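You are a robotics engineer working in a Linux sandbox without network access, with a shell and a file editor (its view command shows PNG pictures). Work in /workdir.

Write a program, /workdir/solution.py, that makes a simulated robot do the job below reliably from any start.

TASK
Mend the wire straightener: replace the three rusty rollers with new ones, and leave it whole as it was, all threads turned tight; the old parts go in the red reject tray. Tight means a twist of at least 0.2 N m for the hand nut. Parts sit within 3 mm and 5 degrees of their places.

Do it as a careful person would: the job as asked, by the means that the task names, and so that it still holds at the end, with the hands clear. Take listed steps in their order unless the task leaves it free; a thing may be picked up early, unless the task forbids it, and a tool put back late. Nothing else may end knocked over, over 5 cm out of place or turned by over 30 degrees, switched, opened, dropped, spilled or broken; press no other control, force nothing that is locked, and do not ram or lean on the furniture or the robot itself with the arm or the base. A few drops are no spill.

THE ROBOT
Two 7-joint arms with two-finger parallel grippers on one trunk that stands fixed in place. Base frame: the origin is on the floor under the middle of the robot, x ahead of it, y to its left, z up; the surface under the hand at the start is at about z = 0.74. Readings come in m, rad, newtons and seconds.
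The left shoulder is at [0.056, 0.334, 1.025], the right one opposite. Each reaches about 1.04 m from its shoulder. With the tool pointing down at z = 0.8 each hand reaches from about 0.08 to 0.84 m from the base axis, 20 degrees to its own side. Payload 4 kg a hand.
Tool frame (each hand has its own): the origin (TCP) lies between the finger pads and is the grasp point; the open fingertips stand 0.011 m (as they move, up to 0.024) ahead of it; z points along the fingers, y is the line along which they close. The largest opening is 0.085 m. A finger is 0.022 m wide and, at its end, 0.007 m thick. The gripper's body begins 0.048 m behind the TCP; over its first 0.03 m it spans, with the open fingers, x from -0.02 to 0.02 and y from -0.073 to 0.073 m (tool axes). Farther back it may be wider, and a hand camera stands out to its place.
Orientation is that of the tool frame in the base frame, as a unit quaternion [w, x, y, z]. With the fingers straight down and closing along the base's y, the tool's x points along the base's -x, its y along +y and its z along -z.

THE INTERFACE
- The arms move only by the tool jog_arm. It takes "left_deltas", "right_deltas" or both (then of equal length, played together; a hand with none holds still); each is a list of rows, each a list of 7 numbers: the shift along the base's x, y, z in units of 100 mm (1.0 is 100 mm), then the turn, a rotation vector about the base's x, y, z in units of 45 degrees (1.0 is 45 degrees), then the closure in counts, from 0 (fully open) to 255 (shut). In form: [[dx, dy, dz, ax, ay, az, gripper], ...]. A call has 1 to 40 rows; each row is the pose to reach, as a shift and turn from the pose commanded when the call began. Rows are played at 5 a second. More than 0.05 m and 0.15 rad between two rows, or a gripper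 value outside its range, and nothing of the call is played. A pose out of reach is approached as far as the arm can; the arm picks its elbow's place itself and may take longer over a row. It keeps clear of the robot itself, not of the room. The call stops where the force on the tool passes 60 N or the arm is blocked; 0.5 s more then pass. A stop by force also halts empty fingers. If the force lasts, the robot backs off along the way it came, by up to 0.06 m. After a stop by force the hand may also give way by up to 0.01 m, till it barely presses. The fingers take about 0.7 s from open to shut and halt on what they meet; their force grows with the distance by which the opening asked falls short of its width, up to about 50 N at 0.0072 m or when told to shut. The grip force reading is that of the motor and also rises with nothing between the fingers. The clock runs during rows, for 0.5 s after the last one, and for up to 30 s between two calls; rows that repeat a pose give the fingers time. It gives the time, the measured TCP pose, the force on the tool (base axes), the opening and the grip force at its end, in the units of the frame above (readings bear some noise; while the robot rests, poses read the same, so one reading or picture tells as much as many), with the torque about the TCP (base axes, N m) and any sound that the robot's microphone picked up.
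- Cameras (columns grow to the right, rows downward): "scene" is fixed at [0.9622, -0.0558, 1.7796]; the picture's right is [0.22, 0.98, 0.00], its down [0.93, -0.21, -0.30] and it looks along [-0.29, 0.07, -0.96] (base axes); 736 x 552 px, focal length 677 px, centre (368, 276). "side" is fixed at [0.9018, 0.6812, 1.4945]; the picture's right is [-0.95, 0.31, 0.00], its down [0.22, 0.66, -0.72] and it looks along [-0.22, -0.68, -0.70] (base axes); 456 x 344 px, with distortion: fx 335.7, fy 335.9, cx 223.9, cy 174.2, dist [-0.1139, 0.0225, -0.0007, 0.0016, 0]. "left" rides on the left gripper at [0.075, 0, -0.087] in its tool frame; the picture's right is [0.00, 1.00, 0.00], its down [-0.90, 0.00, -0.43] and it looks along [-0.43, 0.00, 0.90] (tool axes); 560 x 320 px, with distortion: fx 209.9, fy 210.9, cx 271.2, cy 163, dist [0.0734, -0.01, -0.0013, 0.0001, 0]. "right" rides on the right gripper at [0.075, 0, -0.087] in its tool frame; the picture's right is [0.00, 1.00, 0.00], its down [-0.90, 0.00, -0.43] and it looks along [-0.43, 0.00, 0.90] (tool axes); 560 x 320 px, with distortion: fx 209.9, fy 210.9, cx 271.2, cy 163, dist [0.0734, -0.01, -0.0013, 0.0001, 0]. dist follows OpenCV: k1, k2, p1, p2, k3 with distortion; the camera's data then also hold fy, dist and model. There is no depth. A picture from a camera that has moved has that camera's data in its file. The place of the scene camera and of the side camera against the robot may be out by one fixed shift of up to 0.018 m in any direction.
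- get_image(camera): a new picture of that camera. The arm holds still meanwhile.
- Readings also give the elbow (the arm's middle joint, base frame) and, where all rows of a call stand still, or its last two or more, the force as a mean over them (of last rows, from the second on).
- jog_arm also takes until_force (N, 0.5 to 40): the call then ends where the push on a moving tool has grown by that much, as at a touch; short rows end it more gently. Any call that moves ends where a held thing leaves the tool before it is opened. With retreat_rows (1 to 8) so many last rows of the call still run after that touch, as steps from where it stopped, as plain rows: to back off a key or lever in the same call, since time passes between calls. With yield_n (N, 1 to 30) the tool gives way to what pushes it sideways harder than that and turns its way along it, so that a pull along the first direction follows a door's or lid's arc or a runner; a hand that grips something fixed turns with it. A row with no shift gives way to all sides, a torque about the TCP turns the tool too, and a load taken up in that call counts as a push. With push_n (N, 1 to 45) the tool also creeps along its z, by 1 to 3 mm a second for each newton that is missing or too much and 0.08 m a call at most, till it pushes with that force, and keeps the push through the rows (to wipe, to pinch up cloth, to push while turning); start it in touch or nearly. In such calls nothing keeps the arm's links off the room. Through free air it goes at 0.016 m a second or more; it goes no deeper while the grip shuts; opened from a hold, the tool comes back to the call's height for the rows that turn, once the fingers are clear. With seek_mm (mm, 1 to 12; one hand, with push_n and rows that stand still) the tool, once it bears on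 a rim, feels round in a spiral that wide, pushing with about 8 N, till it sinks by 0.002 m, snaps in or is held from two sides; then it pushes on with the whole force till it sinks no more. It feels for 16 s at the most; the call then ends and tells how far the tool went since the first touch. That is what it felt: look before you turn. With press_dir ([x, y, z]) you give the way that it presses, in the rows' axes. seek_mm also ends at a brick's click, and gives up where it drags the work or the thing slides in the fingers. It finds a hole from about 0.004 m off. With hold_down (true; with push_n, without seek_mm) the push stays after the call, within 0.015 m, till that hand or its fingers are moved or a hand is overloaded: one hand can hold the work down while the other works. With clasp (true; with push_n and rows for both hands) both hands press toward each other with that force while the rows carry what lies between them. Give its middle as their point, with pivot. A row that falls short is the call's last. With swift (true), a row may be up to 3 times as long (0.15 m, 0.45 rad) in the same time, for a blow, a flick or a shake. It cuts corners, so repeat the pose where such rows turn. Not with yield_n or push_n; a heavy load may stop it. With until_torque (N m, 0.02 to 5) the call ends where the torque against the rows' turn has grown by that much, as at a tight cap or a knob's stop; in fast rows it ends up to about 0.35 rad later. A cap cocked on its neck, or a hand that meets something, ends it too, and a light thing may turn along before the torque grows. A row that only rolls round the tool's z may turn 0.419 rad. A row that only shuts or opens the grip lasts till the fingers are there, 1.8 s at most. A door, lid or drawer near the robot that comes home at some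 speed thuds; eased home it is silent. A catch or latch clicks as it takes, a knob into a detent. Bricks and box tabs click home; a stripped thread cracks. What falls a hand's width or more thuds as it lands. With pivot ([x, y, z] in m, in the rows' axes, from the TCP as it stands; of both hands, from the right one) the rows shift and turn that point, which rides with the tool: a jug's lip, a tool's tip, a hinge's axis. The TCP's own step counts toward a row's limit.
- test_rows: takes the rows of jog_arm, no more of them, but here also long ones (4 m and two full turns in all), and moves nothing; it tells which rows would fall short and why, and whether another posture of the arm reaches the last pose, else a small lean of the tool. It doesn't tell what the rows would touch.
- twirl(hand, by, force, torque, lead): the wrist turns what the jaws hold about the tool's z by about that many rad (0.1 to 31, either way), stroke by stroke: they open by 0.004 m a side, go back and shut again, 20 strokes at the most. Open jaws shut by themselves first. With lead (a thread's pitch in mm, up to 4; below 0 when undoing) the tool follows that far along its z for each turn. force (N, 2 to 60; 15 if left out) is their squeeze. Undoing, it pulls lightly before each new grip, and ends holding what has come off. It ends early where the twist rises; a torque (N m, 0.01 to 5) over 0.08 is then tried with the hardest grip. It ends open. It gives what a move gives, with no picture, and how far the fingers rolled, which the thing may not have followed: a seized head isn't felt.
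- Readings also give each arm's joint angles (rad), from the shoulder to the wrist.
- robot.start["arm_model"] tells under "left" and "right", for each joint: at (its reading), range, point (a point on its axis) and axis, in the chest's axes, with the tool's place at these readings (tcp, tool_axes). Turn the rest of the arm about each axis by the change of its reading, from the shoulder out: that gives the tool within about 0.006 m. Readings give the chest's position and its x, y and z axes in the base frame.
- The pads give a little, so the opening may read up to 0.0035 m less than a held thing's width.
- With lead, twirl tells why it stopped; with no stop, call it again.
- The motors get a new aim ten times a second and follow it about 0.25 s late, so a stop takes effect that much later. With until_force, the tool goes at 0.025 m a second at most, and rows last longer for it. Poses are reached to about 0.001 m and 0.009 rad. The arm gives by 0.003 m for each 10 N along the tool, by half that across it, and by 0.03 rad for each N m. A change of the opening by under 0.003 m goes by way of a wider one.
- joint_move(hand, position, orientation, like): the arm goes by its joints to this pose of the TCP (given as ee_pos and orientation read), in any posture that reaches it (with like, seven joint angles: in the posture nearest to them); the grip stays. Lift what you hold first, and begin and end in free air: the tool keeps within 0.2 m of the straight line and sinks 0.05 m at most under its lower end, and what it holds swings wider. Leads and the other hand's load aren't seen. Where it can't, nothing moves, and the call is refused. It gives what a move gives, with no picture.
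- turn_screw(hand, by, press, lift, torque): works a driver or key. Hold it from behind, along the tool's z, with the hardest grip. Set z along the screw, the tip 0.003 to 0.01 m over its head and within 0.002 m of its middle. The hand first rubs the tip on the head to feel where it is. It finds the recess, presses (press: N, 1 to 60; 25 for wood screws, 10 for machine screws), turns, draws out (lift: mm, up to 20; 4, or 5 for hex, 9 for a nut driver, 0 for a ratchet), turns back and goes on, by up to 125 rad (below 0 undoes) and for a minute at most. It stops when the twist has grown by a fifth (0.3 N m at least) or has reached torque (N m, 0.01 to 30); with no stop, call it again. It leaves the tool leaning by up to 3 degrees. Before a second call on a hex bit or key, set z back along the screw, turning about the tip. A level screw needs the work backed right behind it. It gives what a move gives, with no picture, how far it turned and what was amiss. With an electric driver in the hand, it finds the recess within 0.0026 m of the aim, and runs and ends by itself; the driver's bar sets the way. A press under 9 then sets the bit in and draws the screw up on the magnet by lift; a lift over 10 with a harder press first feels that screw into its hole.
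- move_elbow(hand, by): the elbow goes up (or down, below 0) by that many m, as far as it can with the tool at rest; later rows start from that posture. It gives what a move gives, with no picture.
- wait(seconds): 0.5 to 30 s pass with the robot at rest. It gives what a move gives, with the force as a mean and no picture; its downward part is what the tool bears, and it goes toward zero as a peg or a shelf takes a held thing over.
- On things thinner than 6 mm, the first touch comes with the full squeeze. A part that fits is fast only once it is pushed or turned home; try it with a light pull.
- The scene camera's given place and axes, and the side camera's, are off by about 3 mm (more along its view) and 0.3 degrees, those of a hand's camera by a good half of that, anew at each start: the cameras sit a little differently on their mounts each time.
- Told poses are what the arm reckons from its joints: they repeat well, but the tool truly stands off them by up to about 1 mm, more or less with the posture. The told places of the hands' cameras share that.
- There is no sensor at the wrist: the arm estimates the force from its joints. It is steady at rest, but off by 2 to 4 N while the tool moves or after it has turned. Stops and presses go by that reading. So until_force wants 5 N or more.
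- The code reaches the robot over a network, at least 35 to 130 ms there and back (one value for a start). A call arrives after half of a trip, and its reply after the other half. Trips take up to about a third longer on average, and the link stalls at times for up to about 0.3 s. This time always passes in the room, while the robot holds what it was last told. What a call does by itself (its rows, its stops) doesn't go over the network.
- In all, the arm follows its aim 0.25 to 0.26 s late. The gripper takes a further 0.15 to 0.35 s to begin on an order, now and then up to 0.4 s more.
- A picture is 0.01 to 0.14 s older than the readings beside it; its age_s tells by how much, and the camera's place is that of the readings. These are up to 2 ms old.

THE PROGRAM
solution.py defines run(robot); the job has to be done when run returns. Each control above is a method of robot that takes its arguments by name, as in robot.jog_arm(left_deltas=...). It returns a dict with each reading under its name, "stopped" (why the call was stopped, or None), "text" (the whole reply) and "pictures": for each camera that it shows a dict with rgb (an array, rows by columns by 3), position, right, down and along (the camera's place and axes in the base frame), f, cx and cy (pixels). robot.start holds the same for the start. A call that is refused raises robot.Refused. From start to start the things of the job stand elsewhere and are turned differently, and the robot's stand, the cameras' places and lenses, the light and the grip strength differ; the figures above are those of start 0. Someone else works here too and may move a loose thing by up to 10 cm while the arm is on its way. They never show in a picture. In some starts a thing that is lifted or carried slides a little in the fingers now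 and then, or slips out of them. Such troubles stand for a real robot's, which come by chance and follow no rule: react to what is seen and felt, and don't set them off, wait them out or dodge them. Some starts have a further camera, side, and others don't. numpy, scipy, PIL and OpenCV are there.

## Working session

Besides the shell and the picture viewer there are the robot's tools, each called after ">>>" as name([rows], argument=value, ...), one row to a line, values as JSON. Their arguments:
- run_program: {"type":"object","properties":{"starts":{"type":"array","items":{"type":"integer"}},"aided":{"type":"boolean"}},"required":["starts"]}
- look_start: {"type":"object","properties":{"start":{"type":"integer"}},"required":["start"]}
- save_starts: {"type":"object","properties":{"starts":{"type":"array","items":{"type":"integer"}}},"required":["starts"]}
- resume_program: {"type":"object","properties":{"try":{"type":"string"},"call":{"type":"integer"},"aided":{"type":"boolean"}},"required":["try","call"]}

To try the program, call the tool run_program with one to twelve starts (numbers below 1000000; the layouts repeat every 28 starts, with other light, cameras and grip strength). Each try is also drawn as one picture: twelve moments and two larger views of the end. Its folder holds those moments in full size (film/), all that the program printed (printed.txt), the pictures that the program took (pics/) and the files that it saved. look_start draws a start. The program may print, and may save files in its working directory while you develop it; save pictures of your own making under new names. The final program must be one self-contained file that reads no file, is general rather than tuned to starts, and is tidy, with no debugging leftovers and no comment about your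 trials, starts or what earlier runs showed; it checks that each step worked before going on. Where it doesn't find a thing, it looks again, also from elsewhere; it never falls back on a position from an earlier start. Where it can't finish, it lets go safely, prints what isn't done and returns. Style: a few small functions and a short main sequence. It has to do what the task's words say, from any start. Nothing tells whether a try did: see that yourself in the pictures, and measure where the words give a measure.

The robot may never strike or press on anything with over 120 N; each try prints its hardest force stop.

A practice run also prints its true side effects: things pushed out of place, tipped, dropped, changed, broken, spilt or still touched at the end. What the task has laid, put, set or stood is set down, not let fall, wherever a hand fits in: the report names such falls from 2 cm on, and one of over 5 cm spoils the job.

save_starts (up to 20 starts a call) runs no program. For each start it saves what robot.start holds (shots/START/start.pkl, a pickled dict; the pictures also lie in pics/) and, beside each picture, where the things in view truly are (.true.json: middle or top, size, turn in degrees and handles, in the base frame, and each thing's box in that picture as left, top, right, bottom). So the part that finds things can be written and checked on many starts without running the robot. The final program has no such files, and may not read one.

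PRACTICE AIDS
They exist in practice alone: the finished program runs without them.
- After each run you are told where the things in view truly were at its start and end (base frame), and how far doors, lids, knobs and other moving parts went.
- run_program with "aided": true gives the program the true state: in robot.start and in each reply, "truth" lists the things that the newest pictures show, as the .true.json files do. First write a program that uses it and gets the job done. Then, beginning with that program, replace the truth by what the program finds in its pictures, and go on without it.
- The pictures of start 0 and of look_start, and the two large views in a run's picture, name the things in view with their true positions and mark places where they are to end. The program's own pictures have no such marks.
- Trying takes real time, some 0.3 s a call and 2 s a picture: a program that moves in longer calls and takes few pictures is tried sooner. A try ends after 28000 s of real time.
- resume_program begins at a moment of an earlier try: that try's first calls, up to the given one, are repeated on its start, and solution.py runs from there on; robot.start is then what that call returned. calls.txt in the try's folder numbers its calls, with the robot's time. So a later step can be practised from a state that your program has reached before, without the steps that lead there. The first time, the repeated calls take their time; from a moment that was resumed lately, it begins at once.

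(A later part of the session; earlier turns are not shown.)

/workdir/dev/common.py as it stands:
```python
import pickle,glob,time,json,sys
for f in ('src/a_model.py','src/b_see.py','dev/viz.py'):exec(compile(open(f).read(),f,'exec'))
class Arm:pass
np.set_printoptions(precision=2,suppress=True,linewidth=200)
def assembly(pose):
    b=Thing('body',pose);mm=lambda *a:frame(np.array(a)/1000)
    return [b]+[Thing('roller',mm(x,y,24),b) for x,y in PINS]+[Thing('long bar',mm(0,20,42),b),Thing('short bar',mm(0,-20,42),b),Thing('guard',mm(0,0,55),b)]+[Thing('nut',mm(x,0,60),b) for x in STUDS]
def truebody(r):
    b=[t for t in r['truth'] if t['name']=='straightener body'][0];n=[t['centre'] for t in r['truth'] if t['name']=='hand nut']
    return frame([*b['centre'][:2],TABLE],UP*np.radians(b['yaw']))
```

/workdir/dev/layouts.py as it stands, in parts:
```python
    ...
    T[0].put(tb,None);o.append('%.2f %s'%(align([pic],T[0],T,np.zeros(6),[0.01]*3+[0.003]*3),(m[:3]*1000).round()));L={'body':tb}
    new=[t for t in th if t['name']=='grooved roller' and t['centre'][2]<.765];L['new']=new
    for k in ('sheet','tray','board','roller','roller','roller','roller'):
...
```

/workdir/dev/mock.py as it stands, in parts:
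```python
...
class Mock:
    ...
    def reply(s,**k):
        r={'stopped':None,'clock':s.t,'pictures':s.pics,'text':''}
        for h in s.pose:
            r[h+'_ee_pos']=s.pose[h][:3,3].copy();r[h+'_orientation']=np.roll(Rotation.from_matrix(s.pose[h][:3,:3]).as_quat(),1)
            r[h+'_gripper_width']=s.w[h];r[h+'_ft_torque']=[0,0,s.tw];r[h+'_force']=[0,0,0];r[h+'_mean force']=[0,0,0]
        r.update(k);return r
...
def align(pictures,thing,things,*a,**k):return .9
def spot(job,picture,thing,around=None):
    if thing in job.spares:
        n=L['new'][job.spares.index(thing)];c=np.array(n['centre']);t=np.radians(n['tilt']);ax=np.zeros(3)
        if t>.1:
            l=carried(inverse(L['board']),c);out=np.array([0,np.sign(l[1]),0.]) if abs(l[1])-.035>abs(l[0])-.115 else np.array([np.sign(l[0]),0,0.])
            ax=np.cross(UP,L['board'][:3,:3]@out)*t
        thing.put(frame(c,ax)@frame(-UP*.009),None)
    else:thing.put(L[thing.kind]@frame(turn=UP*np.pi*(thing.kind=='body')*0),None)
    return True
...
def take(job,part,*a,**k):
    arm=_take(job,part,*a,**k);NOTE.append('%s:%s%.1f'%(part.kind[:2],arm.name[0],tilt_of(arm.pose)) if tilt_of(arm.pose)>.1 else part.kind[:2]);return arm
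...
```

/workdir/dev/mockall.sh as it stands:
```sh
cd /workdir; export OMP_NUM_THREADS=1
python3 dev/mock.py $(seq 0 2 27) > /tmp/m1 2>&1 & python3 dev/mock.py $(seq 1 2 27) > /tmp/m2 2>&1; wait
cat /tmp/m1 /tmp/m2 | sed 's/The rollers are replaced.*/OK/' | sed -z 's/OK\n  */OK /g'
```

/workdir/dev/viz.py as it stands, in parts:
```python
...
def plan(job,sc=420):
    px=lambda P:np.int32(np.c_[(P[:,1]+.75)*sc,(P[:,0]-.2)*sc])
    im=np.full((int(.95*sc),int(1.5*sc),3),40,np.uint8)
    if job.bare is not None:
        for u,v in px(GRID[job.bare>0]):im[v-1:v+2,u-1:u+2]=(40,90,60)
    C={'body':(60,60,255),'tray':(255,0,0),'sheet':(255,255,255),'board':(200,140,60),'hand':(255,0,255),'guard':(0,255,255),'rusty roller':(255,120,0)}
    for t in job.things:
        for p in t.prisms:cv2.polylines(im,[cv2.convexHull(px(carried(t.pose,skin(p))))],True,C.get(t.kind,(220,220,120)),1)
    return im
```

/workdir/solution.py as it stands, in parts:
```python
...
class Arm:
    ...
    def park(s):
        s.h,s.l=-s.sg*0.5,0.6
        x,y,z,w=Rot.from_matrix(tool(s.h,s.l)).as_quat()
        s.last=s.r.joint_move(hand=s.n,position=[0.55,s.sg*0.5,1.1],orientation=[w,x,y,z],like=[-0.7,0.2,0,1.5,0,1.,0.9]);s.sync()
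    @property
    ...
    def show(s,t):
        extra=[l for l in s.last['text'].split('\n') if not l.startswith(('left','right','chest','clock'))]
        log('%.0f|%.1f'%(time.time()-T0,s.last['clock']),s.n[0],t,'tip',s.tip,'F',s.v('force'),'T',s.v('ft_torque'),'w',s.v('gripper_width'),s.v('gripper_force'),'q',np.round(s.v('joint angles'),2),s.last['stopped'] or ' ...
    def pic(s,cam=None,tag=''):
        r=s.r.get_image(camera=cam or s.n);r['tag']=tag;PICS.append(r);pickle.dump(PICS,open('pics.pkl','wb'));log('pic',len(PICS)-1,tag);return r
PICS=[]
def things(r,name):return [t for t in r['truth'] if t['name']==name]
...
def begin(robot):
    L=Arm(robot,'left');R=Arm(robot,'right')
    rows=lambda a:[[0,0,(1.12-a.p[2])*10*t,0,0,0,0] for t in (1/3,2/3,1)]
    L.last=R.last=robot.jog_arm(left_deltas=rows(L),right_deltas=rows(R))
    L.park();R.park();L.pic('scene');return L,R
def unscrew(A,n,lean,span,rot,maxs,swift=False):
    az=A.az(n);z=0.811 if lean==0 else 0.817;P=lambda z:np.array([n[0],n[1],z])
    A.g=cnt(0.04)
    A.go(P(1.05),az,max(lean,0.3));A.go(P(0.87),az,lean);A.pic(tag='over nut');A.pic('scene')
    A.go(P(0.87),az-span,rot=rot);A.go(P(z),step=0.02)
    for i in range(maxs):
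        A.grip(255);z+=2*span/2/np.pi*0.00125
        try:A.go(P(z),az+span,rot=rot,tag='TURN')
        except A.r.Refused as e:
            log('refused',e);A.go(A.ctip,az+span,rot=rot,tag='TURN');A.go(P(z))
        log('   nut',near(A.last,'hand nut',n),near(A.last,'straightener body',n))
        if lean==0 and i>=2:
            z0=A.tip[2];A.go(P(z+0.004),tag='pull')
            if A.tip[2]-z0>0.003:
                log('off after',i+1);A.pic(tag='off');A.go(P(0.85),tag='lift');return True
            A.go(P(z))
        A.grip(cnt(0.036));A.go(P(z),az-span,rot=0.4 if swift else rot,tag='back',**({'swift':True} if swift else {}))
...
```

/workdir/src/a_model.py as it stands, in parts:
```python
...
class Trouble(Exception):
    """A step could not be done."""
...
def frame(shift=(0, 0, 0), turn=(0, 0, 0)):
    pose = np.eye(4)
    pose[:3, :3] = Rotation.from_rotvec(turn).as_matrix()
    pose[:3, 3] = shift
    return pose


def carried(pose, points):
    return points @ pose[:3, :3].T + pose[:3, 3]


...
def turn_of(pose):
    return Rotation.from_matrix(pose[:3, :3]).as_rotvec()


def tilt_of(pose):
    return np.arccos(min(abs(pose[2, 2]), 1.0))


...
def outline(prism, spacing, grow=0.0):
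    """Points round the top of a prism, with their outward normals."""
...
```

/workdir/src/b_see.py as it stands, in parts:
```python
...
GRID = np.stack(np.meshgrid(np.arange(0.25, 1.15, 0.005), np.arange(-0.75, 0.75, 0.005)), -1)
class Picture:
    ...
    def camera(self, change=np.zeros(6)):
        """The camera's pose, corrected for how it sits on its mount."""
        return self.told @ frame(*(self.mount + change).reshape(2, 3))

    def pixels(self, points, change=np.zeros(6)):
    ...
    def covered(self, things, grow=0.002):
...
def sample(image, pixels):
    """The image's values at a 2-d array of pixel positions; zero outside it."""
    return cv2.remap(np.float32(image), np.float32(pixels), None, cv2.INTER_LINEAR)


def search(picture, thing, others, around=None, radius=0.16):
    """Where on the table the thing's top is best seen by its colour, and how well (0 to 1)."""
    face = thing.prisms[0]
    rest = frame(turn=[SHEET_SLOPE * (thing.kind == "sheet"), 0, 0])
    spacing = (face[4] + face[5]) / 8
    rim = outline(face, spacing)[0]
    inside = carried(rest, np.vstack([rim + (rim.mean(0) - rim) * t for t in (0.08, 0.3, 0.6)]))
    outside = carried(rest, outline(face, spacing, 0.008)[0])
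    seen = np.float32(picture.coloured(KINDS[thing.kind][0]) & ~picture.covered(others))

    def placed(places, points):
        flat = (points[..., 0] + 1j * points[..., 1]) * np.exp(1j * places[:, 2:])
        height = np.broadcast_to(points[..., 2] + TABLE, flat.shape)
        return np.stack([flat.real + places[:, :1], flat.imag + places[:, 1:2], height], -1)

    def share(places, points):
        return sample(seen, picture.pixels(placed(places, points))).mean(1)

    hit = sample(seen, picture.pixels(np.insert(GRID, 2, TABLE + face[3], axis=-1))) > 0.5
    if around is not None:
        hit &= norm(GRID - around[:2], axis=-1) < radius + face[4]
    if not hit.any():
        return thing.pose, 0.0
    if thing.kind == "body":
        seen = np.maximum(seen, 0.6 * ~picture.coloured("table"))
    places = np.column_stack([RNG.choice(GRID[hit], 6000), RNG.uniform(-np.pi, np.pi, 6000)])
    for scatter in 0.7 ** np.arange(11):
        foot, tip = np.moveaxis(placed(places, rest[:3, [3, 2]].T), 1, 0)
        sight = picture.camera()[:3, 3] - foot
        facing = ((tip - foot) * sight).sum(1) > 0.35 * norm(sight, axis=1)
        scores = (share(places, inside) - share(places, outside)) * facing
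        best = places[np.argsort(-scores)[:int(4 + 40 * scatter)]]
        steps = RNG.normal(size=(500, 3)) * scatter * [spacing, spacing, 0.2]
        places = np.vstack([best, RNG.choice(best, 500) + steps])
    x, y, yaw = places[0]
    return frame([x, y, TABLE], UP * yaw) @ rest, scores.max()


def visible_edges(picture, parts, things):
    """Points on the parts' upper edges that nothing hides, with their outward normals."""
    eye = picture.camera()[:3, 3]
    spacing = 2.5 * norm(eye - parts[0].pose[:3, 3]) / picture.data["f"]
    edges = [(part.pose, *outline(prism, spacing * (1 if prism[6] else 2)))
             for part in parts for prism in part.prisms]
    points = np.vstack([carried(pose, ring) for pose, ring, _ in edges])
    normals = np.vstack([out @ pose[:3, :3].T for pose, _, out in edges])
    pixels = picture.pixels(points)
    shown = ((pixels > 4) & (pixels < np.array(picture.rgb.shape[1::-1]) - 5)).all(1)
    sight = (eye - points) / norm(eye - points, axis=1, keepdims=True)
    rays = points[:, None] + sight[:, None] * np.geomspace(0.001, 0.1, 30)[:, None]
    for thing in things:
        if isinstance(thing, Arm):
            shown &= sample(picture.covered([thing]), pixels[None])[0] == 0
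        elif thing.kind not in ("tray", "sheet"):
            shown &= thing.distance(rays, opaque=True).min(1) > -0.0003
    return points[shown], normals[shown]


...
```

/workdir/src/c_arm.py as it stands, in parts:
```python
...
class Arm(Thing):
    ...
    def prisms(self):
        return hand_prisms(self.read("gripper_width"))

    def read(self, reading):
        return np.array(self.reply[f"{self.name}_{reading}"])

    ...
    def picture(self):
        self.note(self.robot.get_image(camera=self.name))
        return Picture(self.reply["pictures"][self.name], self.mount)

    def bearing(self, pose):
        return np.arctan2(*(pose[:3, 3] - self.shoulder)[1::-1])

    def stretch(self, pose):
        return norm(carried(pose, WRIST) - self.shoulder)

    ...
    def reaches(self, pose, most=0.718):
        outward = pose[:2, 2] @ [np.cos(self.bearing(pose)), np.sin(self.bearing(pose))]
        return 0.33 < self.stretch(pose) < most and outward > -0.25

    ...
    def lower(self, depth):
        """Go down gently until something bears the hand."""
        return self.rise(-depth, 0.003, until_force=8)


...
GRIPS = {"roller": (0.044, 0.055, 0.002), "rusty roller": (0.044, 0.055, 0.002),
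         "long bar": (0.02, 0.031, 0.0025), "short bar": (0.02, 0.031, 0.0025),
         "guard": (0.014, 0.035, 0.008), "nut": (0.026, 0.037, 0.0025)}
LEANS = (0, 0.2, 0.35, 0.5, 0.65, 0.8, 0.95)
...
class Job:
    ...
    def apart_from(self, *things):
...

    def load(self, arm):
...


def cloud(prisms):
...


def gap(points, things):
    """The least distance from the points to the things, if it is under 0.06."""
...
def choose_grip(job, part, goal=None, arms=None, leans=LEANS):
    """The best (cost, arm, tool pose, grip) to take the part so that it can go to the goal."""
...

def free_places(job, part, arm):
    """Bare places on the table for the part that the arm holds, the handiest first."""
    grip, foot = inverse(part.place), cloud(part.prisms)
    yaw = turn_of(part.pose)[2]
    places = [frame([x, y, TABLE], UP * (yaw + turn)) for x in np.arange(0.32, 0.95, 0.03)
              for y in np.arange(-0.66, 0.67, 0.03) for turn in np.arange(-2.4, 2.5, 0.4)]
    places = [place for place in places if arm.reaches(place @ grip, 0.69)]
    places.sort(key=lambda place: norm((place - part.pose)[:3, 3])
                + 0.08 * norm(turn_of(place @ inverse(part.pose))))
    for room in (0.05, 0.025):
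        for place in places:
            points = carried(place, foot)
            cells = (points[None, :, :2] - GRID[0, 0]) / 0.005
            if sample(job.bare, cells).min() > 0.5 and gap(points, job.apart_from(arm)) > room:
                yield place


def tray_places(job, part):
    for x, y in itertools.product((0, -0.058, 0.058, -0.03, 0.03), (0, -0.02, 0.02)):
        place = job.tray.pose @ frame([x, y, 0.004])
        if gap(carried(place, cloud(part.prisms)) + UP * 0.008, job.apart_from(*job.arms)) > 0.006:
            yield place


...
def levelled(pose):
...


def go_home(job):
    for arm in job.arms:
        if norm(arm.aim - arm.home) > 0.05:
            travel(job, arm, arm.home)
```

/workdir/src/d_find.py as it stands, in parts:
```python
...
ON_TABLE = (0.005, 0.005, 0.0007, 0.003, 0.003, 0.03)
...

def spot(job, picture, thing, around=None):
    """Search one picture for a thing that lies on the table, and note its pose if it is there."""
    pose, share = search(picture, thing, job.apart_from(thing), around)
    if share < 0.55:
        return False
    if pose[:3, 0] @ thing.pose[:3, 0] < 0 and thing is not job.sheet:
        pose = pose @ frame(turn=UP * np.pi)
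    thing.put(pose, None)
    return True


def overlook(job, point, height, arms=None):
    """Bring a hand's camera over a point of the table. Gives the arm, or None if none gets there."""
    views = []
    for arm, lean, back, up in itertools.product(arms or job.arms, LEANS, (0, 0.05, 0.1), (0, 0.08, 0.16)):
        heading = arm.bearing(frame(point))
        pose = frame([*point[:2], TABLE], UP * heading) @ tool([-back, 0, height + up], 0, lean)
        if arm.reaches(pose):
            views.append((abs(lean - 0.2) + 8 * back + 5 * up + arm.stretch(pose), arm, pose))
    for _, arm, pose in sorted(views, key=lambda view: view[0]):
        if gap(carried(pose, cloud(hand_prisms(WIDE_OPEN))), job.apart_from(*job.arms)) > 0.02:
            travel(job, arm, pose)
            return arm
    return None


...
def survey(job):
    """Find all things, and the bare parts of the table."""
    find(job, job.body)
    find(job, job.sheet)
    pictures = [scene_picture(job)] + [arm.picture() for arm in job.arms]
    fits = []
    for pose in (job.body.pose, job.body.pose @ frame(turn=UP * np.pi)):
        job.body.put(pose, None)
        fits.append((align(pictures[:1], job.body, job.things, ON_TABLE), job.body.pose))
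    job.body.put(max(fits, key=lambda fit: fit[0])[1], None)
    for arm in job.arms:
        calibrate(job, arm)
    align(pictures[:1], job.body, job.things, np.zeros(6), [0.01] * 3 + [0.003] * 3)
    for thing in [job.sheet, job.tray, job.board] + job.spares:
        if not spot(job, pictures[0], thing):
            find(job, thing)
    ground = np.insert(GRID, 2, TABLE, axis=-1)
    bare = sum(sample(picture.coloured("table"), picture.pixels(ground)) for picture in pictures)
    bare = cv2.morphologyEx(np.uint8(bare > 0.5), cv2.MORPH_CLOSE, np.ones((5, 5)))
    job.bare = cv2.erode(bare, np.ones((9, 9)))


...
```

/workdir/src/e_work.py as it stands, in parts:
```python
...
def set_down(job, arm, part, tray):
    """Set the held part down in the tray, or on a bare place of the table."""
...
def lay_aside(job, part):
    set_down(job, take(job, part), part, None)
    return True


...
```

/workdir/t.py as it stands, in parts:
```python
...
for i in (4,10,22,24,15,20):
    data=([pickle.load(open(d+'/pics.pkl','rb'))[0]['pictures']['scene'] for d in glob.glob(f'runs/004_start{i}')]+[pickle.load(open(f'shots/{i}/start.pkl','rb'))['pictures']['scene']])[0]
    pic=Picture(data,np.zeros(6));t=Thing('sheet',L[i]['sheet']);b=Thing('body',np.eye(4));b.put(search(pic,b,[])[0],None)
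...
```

View /workdir/v/a.png

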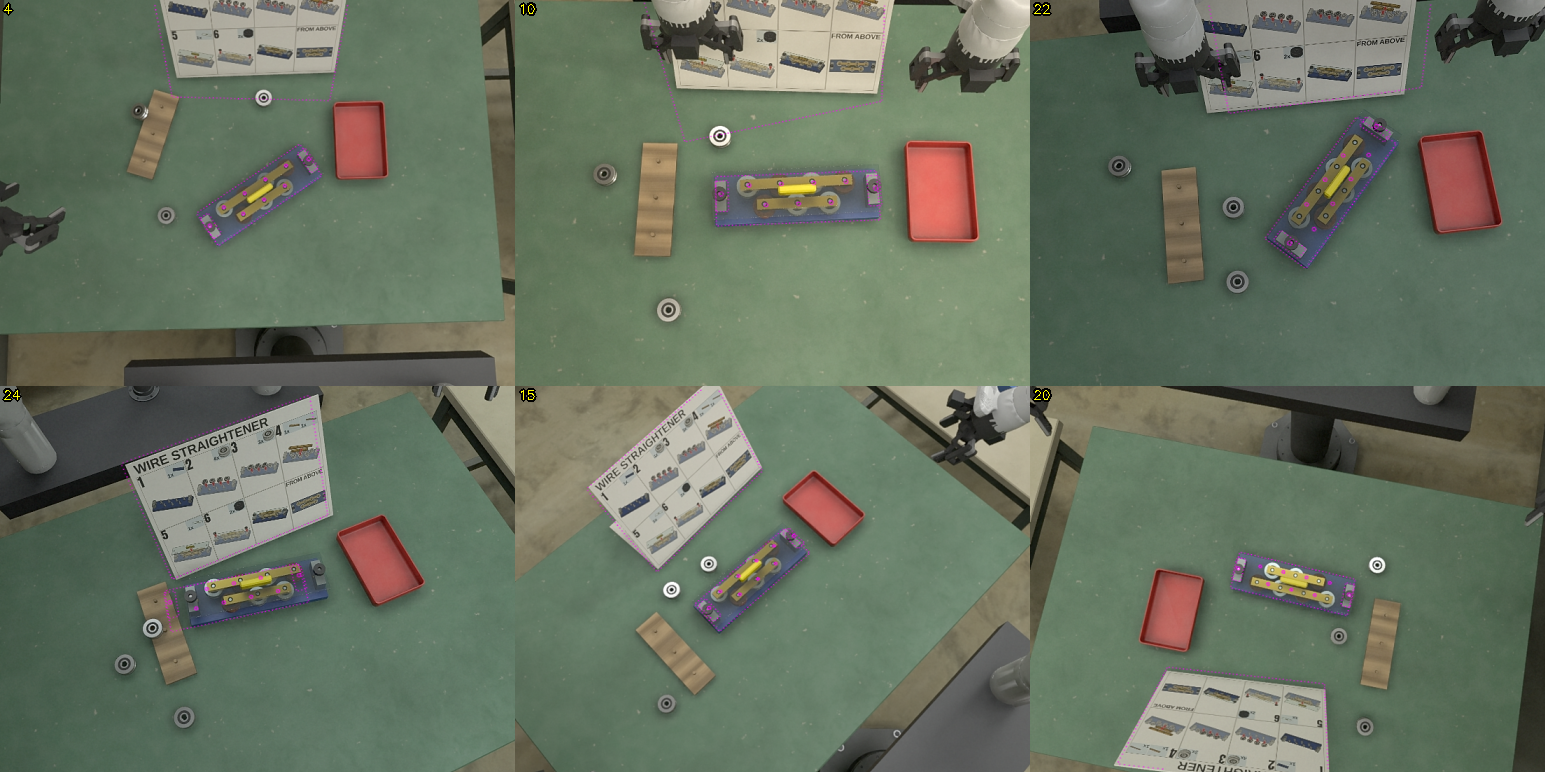

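```bash
cd /workdir; python3 - <<'EOF'
p='src/b_see.py';s=open(p).read()
a=s.index('def search(');b=s.index('def visible_edges')
s=s[:a]+'''def search(picture, thing, others, around=None, radius=0.16):
    """Where on the table the thing's top is best seen by its colour, and how well (0 to 1)."""
    face = thing.prisms[0]
    rest = frame(turn=[SHEET_SLOPE * (thing.kind == "sheet"), 0, 0])
    spacing = (face[4] + face[5]) / 8
    rim = outline(face, spacing)[0]
    inside = carried(rest, np.vstack([rim + (rim.mean(0) - rim) * t for t in (0.05, 0.2, 0.5)]))
    outside = carried(rest, outline(face, spacing, 0.008)[0])
    shown = ~picture.covered([other for other in others if other.kind not in ("tray", "board")])
    seen = picture.coloured(KINDS[thing.kind][0]) & shown
    hit = sample(seen, picture.pixels(np.insert(GRID, 2, TABLE + face[3], axis=-1))) > 0.5
    if around is not None:
        hit &= norm(GRID - around[:2], axis=-1) < radius + face[4]
    if not hit.any():
        return thing.pose, 0.0
    if thing.kind == "body":
        seen = np.maximum(seen, 0.5 * ~picture.coloured("table"))
    layers = np.float32(np.dstack([seen * shown, shown]))

    def placed(places, points):
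        flat = (points[..., 0] + 1j * points[..., 1]) * np.exp(1j * places[:, 2:])
        height = np.broadcast_to(points[..., 2] + TABLE, flat.shape)
        return np.stack([flat.real + places[:, :1], flat.imag + places[:, 1:2], height], -1)

    def share(places, points):
        coloured, known = sample(layers, picture.pixels(placed(places, points))).mean(1).T
        return coloured / np.maximum(known, 0.35 if thing.kind == "sheet" else 0.85)

    places = np.column_stack([RNG.choice(GRID[hit], 6000), RNG.uniform(-np.pi, np.pi, 6000)])
    for scatter in 0.7 ** np.arange(11):
        foot, tip = np.moveaxis(placed(places, rest[:3, [3, 2]].T), 1, 0)
        sight = picture.camera()[:3, 3] - foot
        facing = ((tip - foot) * sight).sum(1) > 0.35 * norm(sight, axis=1)
        scores = (share(places, inside) - share(places, outside)) * facing
        best = places[np.argsort(-scores)[:int(4 + 40 * scatter)]]
        steps = RNG.normal(size=(500, 3)) * scatter * [spacing, spacing, 0.2]
        places = np.vstack([best, RNG.choice(best, 500) + steps])
    x, y, yaw = places[0]
    return frame([x, y, TABLE], UP * yaw) @ rest, scores.max()


'''+s[b:]
open(p,'w').write(s)
EOF
python3 dev/layouts.py | cut -c1-150
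```

```text
0 body 0.75 q 0.78/0.49 e [3. 9.] 0.1 0.79 [ 3.  7. -8.] sh 0.93 tr 0.98 bo 0.98 ro 1.00/3 ro 1.00/1 ro 1.00/0 ro 0.56/889 [0.49 0.18] 93
1 body 0.73 q 0.82/0.51 e [7. 5.] 0.2 0.82 [-2.  9.  1.] sh 0.91 tr 0.98 bo 0.95 ro 1.00/3 ro 1.00/2 ro 0.99/3 ro 0.21/635 [ 0.44 -0.04] 87
2 body 0.67 q 0.81/0.66 e [ -1. -11.] 0.2 0.83 [-9. -6. 10.] sh 0.82 tr 0.98 bo 0.85 ro 1.00/1 ro 1.00/2 ro 1.00/1 ro 0.58/681 [0.44 0.11] 94
3 body 0.73 q 0.79/0.50 e [-10.  -4.] 0.3 0.79 [ 6.  8. -2.] sh 0.71 tr 0.92 bo 1.00 ro 1.00/3 ro 0.99/1 ro 0.97/2 ro 0.51/270 [0.42 0.01] 86
4 body 0.77 q 0.81/0.51 e [8. 3.] 0.6 0.81 [-5.  4. -4.] sh 0.89 tr 0.97 bo 0.97 ro 1.00/2 ro 1.00/1 ro 0.92/3 ro 0.48/282 [0.91 0.11] -89
5 body 0.75 q 0.80/0.51 e [ 2. 17.] -0.1 0.80 [-14.   6.  -2.] sh 0.77 tr 0.93 bo 0.97 ro 1.00/3 ro 0.99/5 ro 0.99/3 ro 0.53/522 [0.47 0.14] 89
6 body 0.66 q 0.66/0.43 e [-29.  -9.] 179.7 0.82 [-5. -8. -1.] sh 0.71 tr 0.92 bo 0.98 ro 1.00/0 ro 1.00/2 ro 1.00/1 ro 0.53/340 [0.41 0.04] 89
7 body 0.74 q 0.76/0.43 e [6. 3.] 0.4 0.78 [-5. -1. 10.] sh 0.75 tr 0.97 bo 1.00 ro 1.00/2 ro 1.00/3 ro 0.97/3 ro 0.59/162 [0.42 0.02] 89
8 body 0.68 q 0.80/0.60 e [-14.  -7.] 0.4 0.80 [14.  2.  6.] sh 0.94 tr 0.87 bo 1.00 ro 1.00/1 ro 1.00/1 ro 1.00/1 ro 0.35/696 [ 0.52 -0.01] 92
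9 body 0.68 q 0.65/0.52 e [-40.  -1.] -179.9 0.82 [ 2. -8. -2.] sh 0.81 tr 0.96 bo 0.97 ro 1.00/1 ro 1.00/0 ro 0.99/0 ro 0.43/790 [ 0.43 -0.13] 90
10 body 0.74 q 0.81/0.56 e [12.  2.] -0.2 0.81 [-9.  1.  2.] sh 0.78 tr 0.98 bo 0.99 ro 1.00/1 ro 1.00/1 ro 1.00/3 ro 0.65/240 [ 0.41 -0.12] 90
11 body 0.74 q 0.82/0.59 e [ 4. -7.] 0.3 0.82 [-5. -7. -3.] sh 0.91 tr 0.98 bo 0.93 ro 1.00/3 ro 0.99/1 ro 1.00/1 ro 0.20/786 [0.5  0.03] 91
12 body 0.70 q 0.80/0.58 e [  3. -10.] -0.3 0.80 [ 4. -8.  1.] sh 0.93 tr 0.94 bo 0.98 ro 1.00/5 ro 1.00/5 ro 0.89/2 ro 0.52/854 [ 0.53 -0.03] 94
13 body 0.69 q 0.84/0.60 e [-5. -0.] 0.0 0.84 [ 3. -4.  5.] sh 0.82 tr 0.97 bo 0.92 ro 1.00/2 ro 1.00/2 ro 1.00/3 ro 0.55/639 [0.43 0.01] 87
14 body 0.71 q 0.76/0.52 e [12. -1.] 0.6 0.75 [-10.   5.  -3.] sh 0.94 tr 0.93 bo 0.88 ro 1.00/1 ro 1.00/1 ro 0.96/0 ro 0.58/384 [ 0.43 -0.04] 87
15 body 0.72 q 0.78/0.55 e [ 1. -0.] -0.2 0.78 [-1.  1.  0.] sh 0.87 tr 0.98 bo 0.90 ro 1.00/3 ro 1.00/0 ro 1.00/2 ro 0.47/734 [ 0.92 -0.11] -86
16 body 0.75 q 0.84/0.65 e [  1. -10.] -0.0 0.84 [ 0. -9.  3.] sh 0.77 tr 0.98 bo 0.96 ro 1.00/1 ro 1.00/2 ro 0.99/2 ro 0.25/344 [ 0.51 -0.19] 83
17 body 0.74 q 0.84/0.57 e [11.  7.] 0.6 0.84 [-8.  8. -4.] sh 0.74 tr 0.96 bo 0.83 ro 1.00/1 ro 1.00/3 ro 0.99/2 ro 0.48/949 [0.45 0.01] 81
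18 body 0.74 q 0.82/0.56 e [7. 8.] 0.4 0.82 [-6.  5. -1.] sh 0.91 tr 0.99 bo 0.99 ro 1.00/1 ro 1.00/2 ro 1.00/1 ro 0.56/635 [0.49 0.01] 86
19 body 0.68 q 0.67/0.53 e [-25.   0.] -179.4 0.81 [-4.  5.  2.] sh 0.76 tr 0.98 bo 0.99 ro 1.00/3 ro 1.00/1 ro 1.00/0 ro 0.64/654 [ 0.42 -0.18] 90
20 body 0.77 q 0.78/0.51 e [-1. 11.] -0.5 0.77 [  1. -10.   1.] sh 0.92 tr 0.92 bo 0.96 ro 1.00/1 ro 1.00/2 ro 1.00/2 ro 0.63/1052 [ 0.96 -0.02] -85
21 body 0.77 q 0.77/0.50 e [-1. -6.] -0.7 0.79 [-4.  1. -7.] sh 0.93 tr 0.92 bo 0.93 ro 1.00/1 ro 1.00/2 ro 0.93/1 ro 0.69/338 [ 0.49 -0.09] 86
22 body 0.67 q 0.80/0.67 e [ -2. -11.] -0.5 0.82 [-4. -6. 12.] sh 0.73 tr 0.98 bo 0.99 ro 1.00/2 ro 1.00/2 ro 1.00/2 ro 0.57/573 [ 0.42 -0.03] 89
23 body 0.74 q 0.78/0.48 e [6. 3.] 0.3 0.78 [-6.  2.  0.] sh 0.79 tr 0.97 bo 0.96 ro 1.00/3 ro 1.00/2 ro 1.00/2 ro 0.54/485 [0.43 0.08] 90
24 body 0.72 q 0.82/0.59 e [16.  2.] 0.3 0.83 [-14.   2.   3.] sh 0.92 tr 0.98 bo 0.85 ro 1.00/4 ro 1.00/1 ro 1.00/1 ro 0.55/1009 [0.53 0.1 ] 91
25 body 0.71 q 0.78/0.54 e [5. 0.] -0.7 0.78 [-6.  1.  5.] sh 0.86 tr 0.98 bo 0.98 ro 1.00/2 ro 1.00/2 ro 1.00/3 ro 0.49/746 [0.41 0.13] 88
26 body 0.75 q 0.81/0.55 e [-1. -3.] -0.1 0.81 [-1. -3.  3.] sh 0.83 tr 0.93 bo 0.88 ro 1.00/1 ro 1.00/2 ro 1.00/4 ro 0.48/811 [0.47 0.01] 89
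27 body 0.73 q 0.84/0.63 e [ 1. -3.] -0.1 0.83 [-3. -3.  1.] sh 0.91 tr 0.99 bo 0.89 ro 1.00/2 ro 1.00/3 ro 1.00/5 ro 0.31/717 [0.87 0.07] -90
```

```bash
cd /workdir; python3 - <<'EOF'
p='src/d_find.py';s=open(p).read()
a=s.index('def spot(');b=s.index('def overlook')
s=s[:a]+'''def spot(job, picture, thing, around=None):
    """Search one picture for a thing that lies on the table, and note its pose if it is there."""
    pose, share = search(picture, thing, job.apart_from(thing), around)
    if share < (0.75 if thing.round else 0.55):
        return False
    if pose[:3, 0] @ thing.pose[:3, 0] < 0 and thing is not job.sheet:
        pose = pose @ frame(turn=UP * np.pi)
    if thing is job.body:
        fits = []
        for slide, turn in itertools.product((-0.018, 0, 0.018), (0, np.pi)):
            thing.put(pose @ frame([slide, 0, 0], UP * turn), None)
            fits.append((align([picture], thing, job.things, ON_TABLE), thing.pose))
        pose = max(fits, key=lambda fit: fit[0])[1]
    thing.put(pose, None)
    return True


'''+s[b:]
a=s.index('    fits = []\n    for pose in (job.body.pose');b=s.index('    for arm in job.arms:\n        calibrate')
s=s[:a]+s[b:]
open(p,'w').write(s)

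p='src/c_arm.py';s=open(p).read()
a=s.index('def free_places(');b=s.index('def tray_places')
s=s[:a]+'''def free_places(job, part, arm, grip):
    """Bare places on the table to which the arm can bring the part, the handiest first."""
    foot, yaw = cloud(part.prisms), turn_of(part.pose)[2]
    places = [frame([x, y, TABLE], UP * (yaw + turn)) for x in np.arange(0.32, 0.95, 0.03)
              for y in np.arange(-0.66, 0.67, 0.03) for turn in np.arange(-2.4, 2.5, 0.4)]
    places = [place for place in places if arm.reaches(place @ grip, 0.69)]
    places.sort(key=lambda place: norm((place - part.pose)[:3, 3])
                + 0.08 * norm(turn_of(place @ inverse(part.pose))))
    for room in (0.05, 0.025):
        for place in places:
            points = carried(place, foot)
            cells = (points[None, :, :2] - GRID[0, 0]) / 0.005
            if sample(job.bare, cells).min() > 0.5 and gap(points, job.apart_from(part, *job.arms)) > room:
                yield place


'''+s[b:]
s=s.replace('''        return 0.33 < self.stretch(pose) < most and outward > -0.25''','''        across = -self.bearing(pose) * np.sign(self.shoulder[1])
        return 0.33 < self.stretch(pose) < most and outward > -0.25 and across < 0.95''')
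open(p,'w').write(s)
p='src/e_work.py';s=open(p).read()
s=s.replace('free_places(job, part, arm)\n','free_places(job, part, arm, inverse(part.place))\n')
s=s.replace('''    set_down(job, take(job, part), part, None)
    return True
''','''    for leans in (LEANS, LEANS[2:], LEANS[4:]):
        options = [choose_grip(job, part, None, [arm], leans) for arm in job.arms]
        for _, arm, _, grip in sorted(options, key=lambda option: option[0]):
            if arm and next(free_places(job, part, arm, grip), None) is not None:
                set_down(job, take(job, part, None, [arm], leans), part, None)
                return True
    raise Trouble(f"no room to put the {part.kind}")
''')
open(p,'w').write(s)
EOF
python3 dev/mock.py 4 10 16 22 | cut -c1-200
```

```text
4 The rollers are replaced and the straightener is whole and tight.
   sim 712 grip 312 calls 343 pics 54 cpu 37 Nl0.0/5.6 Nr0.0/5.6 gu lo sh ru:r0.2 ru ru:r0.2 ro ro:l0.3 ro:l0.4 lo sh gu Nl0.0/5.6 nu Nr0.0/5.6 nu
10 The rollers are replaced and the straightener is whole and tight.
   sim 711 grip 313 calls 330 pics 51 cpu 41 Nr0.0/5.6 Nl0.0/5.6 gu lo sh ru:l0.2 ru ru:r0.2 ro ro ro:r0.3 lo sh gu Nr0.0/5.6 nu Nl0.0/5.6 nu
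16 The rollers are replaced and the straightener is whole and tight.
   sim 734 grip 324 calls 342 pics 54 cpu 50 Nr0.0/5.6 Nl0.0/5.6 gu lo sh ru ru ru:r0.3 ro ro ro:r0.5 lo sh gu Nr0.0/5.6 nu Nl0.0/5.6 nu
22 The rollers are replaced and the straightener is whole and tight.
   sim 710 grip 312 calls 332 pics 51 cpu 44 Nr0.0/5.6 Nl0.0/5.6 gu lo sh ru ru ru:l0.2 ro ro ro:r0.2 lo sh gu Nr0.0/5.6 nu Nl0.0/5.6 nu
```

```bash
cd /workdir; cat > dev/harness.py <<'EOF'

# ================= development harness (not part of the final program)
import pickle as _pk,time as _tm,sys as _sys,traceback as _tb,base64 as _b64,zlib as _zl
np.set_printoptions(precision=1,suppress=True,linewidth=200)
_LOG=open('log.txt','w');_T0=_tm.time();_REC={'calls':[],'al':[],'states':{}};_H={'truth':None,'n':0,'clock':0,'job':None}
def _log(*a):print(*a,file=_LOG,flush=True)
def _pack(r):
    r=dict(r);r['pictures']={k:dict(v,rgb=cv2.imencode('.png',np.uint8(v['rgb']))[1].tobytes()) for k,v in (r.get('pictures') or {}).items()};return r
def _who(skip=2):
    f=_sys._getframe(skip);o=[]
    while f and len(o)<3:
        n=f.f_code.co_name
        if n not in('play','call','picture','<genexpr>','<listcomp>','wrap') and n[0]!='_':o.append(n)
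        f=f.f_back
    return '<'.join(o)
class _Proxy:
    def __init__(s,r):
        s.r=r;s.start=r.start;s.Refused=r.Refused;_REC['start']=_pack(r.start);_H['truth']=r.start.get('truth')
    def __getattr__(s,name):
        def call(**k):
            _H['n']+=1
            try:r=getattr(s.r,name)(**k)
            except s.r.Refused as e:_log(_H['n'],name,'REFUSED',e);_REC['calls'].append((name,k,None));raise
            for v in (r.get('pictures') or {}).values():v['n']=len(_REC['calls'])
            _REC['calls'].append((name,k,_pack(r)));_H['clock']=r.get('clock',0)
            if r.get('truth'):_H['truth']=r['truth']
            h=k.get('hand') or k.get('camera') or ('left' if 'left_deltas' in k else 'right')
            o={a:b for a,b in k.items() if a not in('left_deltas','right_deltas','hand','camera','position','orientation','like')}
            t='%d t%.0f r%.0f %s %s'%(_H['n'],_H['clock'],_tm.time()-_T0,h[0].upper(),_who())
            if name=='get_image':_log(t,'PIC')
            else:_log(t,'n%d'%len(k.get(h+'_deltas',[])),o or '',np.array(r[h+'_ee_pos'])*1000,'w%.1f'%(r[h+'_gripper_width']*1000),'F',np.array(r[h+'_force']),'Tz %.2f'%r[h+'_ft_torque'][2],('STOP '+r['stopped'][:110]) if r['stopped'] else '',*['SOUND '+l for l in r['text'].split('\n') if 'sound' in l.lower() or 'heard' in l.lower()])
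            return r
        return call
def _state(job):
    T=job.things
    return dict(things=[(t.kind,t.place.copy(),T.index(t.bearer) if t.bearer else None,t.seat.copy()) for t in T],mounts=[a.mount.copy() for a in job.arms]+[job.scene_mount.copy()],
      arms=[(a.aim.copy(),a.opening,float(a.read('gripper_width'))) for a in job.arms],n=_H['n'])
def _restore(job,st):
    for t,(k,p,b,s) in zip(job.things,st['things']):t.kind,t.place,t.bearer,t.seat=k,p.copy(),None if b is None else job.things[b],s.copy()
    for m,v in zip([a.mount for a in job.arms]+[job.scene_mount],st['mounts']):m[:]=v
    for a,(aim,op,w) in zip(job.arms,st['arms']):a.aim,a.opening=aim.copy(),op;a.reply=dict(a.reply,**{a.name+'_gripper_width':w})
_NAMES={'body':('straightener body',.0355),'roller':('grooved roller',.009),'rusty roller':('rusty roller',.009),'long bar':('long keeper bar',.006),'short bar':('short keeper bar',.006),'guard':('roller guard',.0145),'nut':('hand nut',.008)}
def _err(thing,truth):
    if not truth or thing.kind not in _NAMES:return None
    nm,h=_NAMES[thing.kind];c=carried(thing.pose,UP*h);C=[t for t in truth if t['name']==nm]
    if not C:return None
    t=min(C,key=lambda t:norm(c-t['centre']));yaw=np.degrees(np.arctan2(thing.pose[1,0],thing.pose[0,0]))
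    return np.array([*(c-t['centre'])*1000,0 if thing.round else (yaw-t['yaw']+90)%180-90,np.degrees(tilt_of(thing.pose)),t['tilt']])
_align=align
def align(pictures,thing,things,spread,*a,**k):
    job=_H['job'];st=_state(job);P=thing.pose;t=_tm.process_time();q=_align(pictures,thing,things,spread,*a,**k)
    truth=_REC['calls'][pictures[-1].data['n']][2].get('truth');e=_err(thing,truth);d=inverse(P)@thing.pose
    _REC['al'].append(dict(st=st,pics=[p.data['n'] for p in pictures],thing=job.things.index(thing),spread=spread,a=a,q=q,pose=thing.pose,who=_who()))
    _log('    align#%d'%(len(_REC['al'])-1),_who(),thing.kind,'q%.2f'%q,'moved',d[:3,3]*1000,np.degrees(turn_of(d)),'err',e,'cpu %.1f'%(_tm.process_time()-t),*([pictures[0].mount*1000] if a else []))
    if _FALLBACK and e is not None and pictures[0].mount is not job.scene_mount and 'calibrate' not in _who() and norm(e[:3])<30:
        if (norm(e[:2])>3 or abs(e[2])>4 or abs(e[3])>2.5) and e[5]<3:
            _log('    FALLBACK');p=levelled(thing.pose)@frame(turn=-UP*np.radians(e[3]));h=_NAMES[thing.kind][1]
            p[:3,3]=carried(thing.pose,UP*h)-e[:3]/1000-UP*h;thing.put(p,thing.bearer);return .9
    return q
_spot=spot
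def spot(job,picture,thing,*a,**k):
    r=_spot(job,picture,thing,*a,**k);_log('    spot',thing.kind,r,thing.pose[:3,3]*1000,'err',_err(thing,_H['truth']));return r
def _save():_pk.dump(_REC,open('rec.pkl','wb'))
_persist=persist
def persist(step,job,part):
    _H['k']=_H.get('k',0)+1
    if _STOP_AFTER and _H['k']>_STOP_AFTER:raise SystemExit
    _REC['states'][_H['n']]=dict(_state(job),bare=job.bare);_save()
    _log('== STEP',step.__name__,part.kind,job.things.index(part),'call',_H['n']);return _persist(step,job,part)
_Job=Job
class Job(_Job):
    def __init__(s,r):_H['job']=s;_Job.__init__(s,r)
_run=run
def run(robot):
    try:
        if _RESUME:
            job=Job(_Proxy(robot));st=_pk.loads(_zl.decompress(_b64.b64decode(_RESUME[0])));_restore(job,st);job.bare=st['bare'];_H['n']=st['n']
            exec(_RESUME[1],globals(),{'job':job,'T':job.things})
        else:_run(_Proxy(robot))
    except SystemExit:pass
    except Exception:_log(_tb.format_exc());print(_tb.format_exc()[-300:])
    _REC['states']['end']=dict(_state(_H['job']),bare=_H['job'].bare);_save();_log('END real %.0f'%(_tm.time()-_T0))
EOF
cat > dev/build.py <<'EOF'
import sys,glob,pickle,zlib,base64,argparse
ap=argparse.ArgumentParser();ap.add_argument('--fallback',type=int,default=0);ap.add_argument('--stop',type=int,default=0);ap.add_argument('--final',action='store_true');ap.add_argument('--resume',nargs=3);ap.add_argument('--extra');a=ap.parse_args()
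s='\n\n\n'.join(open(f).read().strip('\n') for f in sorted(glob.glob('/workdir/src/*.py')))+'\n'
if not a.final:
    r=None
    if a.resume:
        S=pickle.load(open(glob.glob(f'/workdir/runs/{a.resume[0]}/rec.pkl')[0],'rb'))['states'];st=S[a.resume[1] if a.resume[1]=='end' else int(a.resume[1])]
        r=(base64.b64encode(zlib.compress(pickle.dumps(st))).decode(),a.resume[2])
    s+=open('/workdir/dev/harness.py').read()+f'_FALLBACK={a.fallback};_STOP_AFTER={a.stop};_RESUME={r!r}\n'+(open(a.extra).read() if a.extra else '')
compile(s,'s','exec');open('/workdir/solution.py','w').write(s)
EOF
python3 dev/build.py --fallback 1; (bash dev/mockall.sh > /tmp/mockall.txt 2>&1 &)
```

```text
(no output)
```

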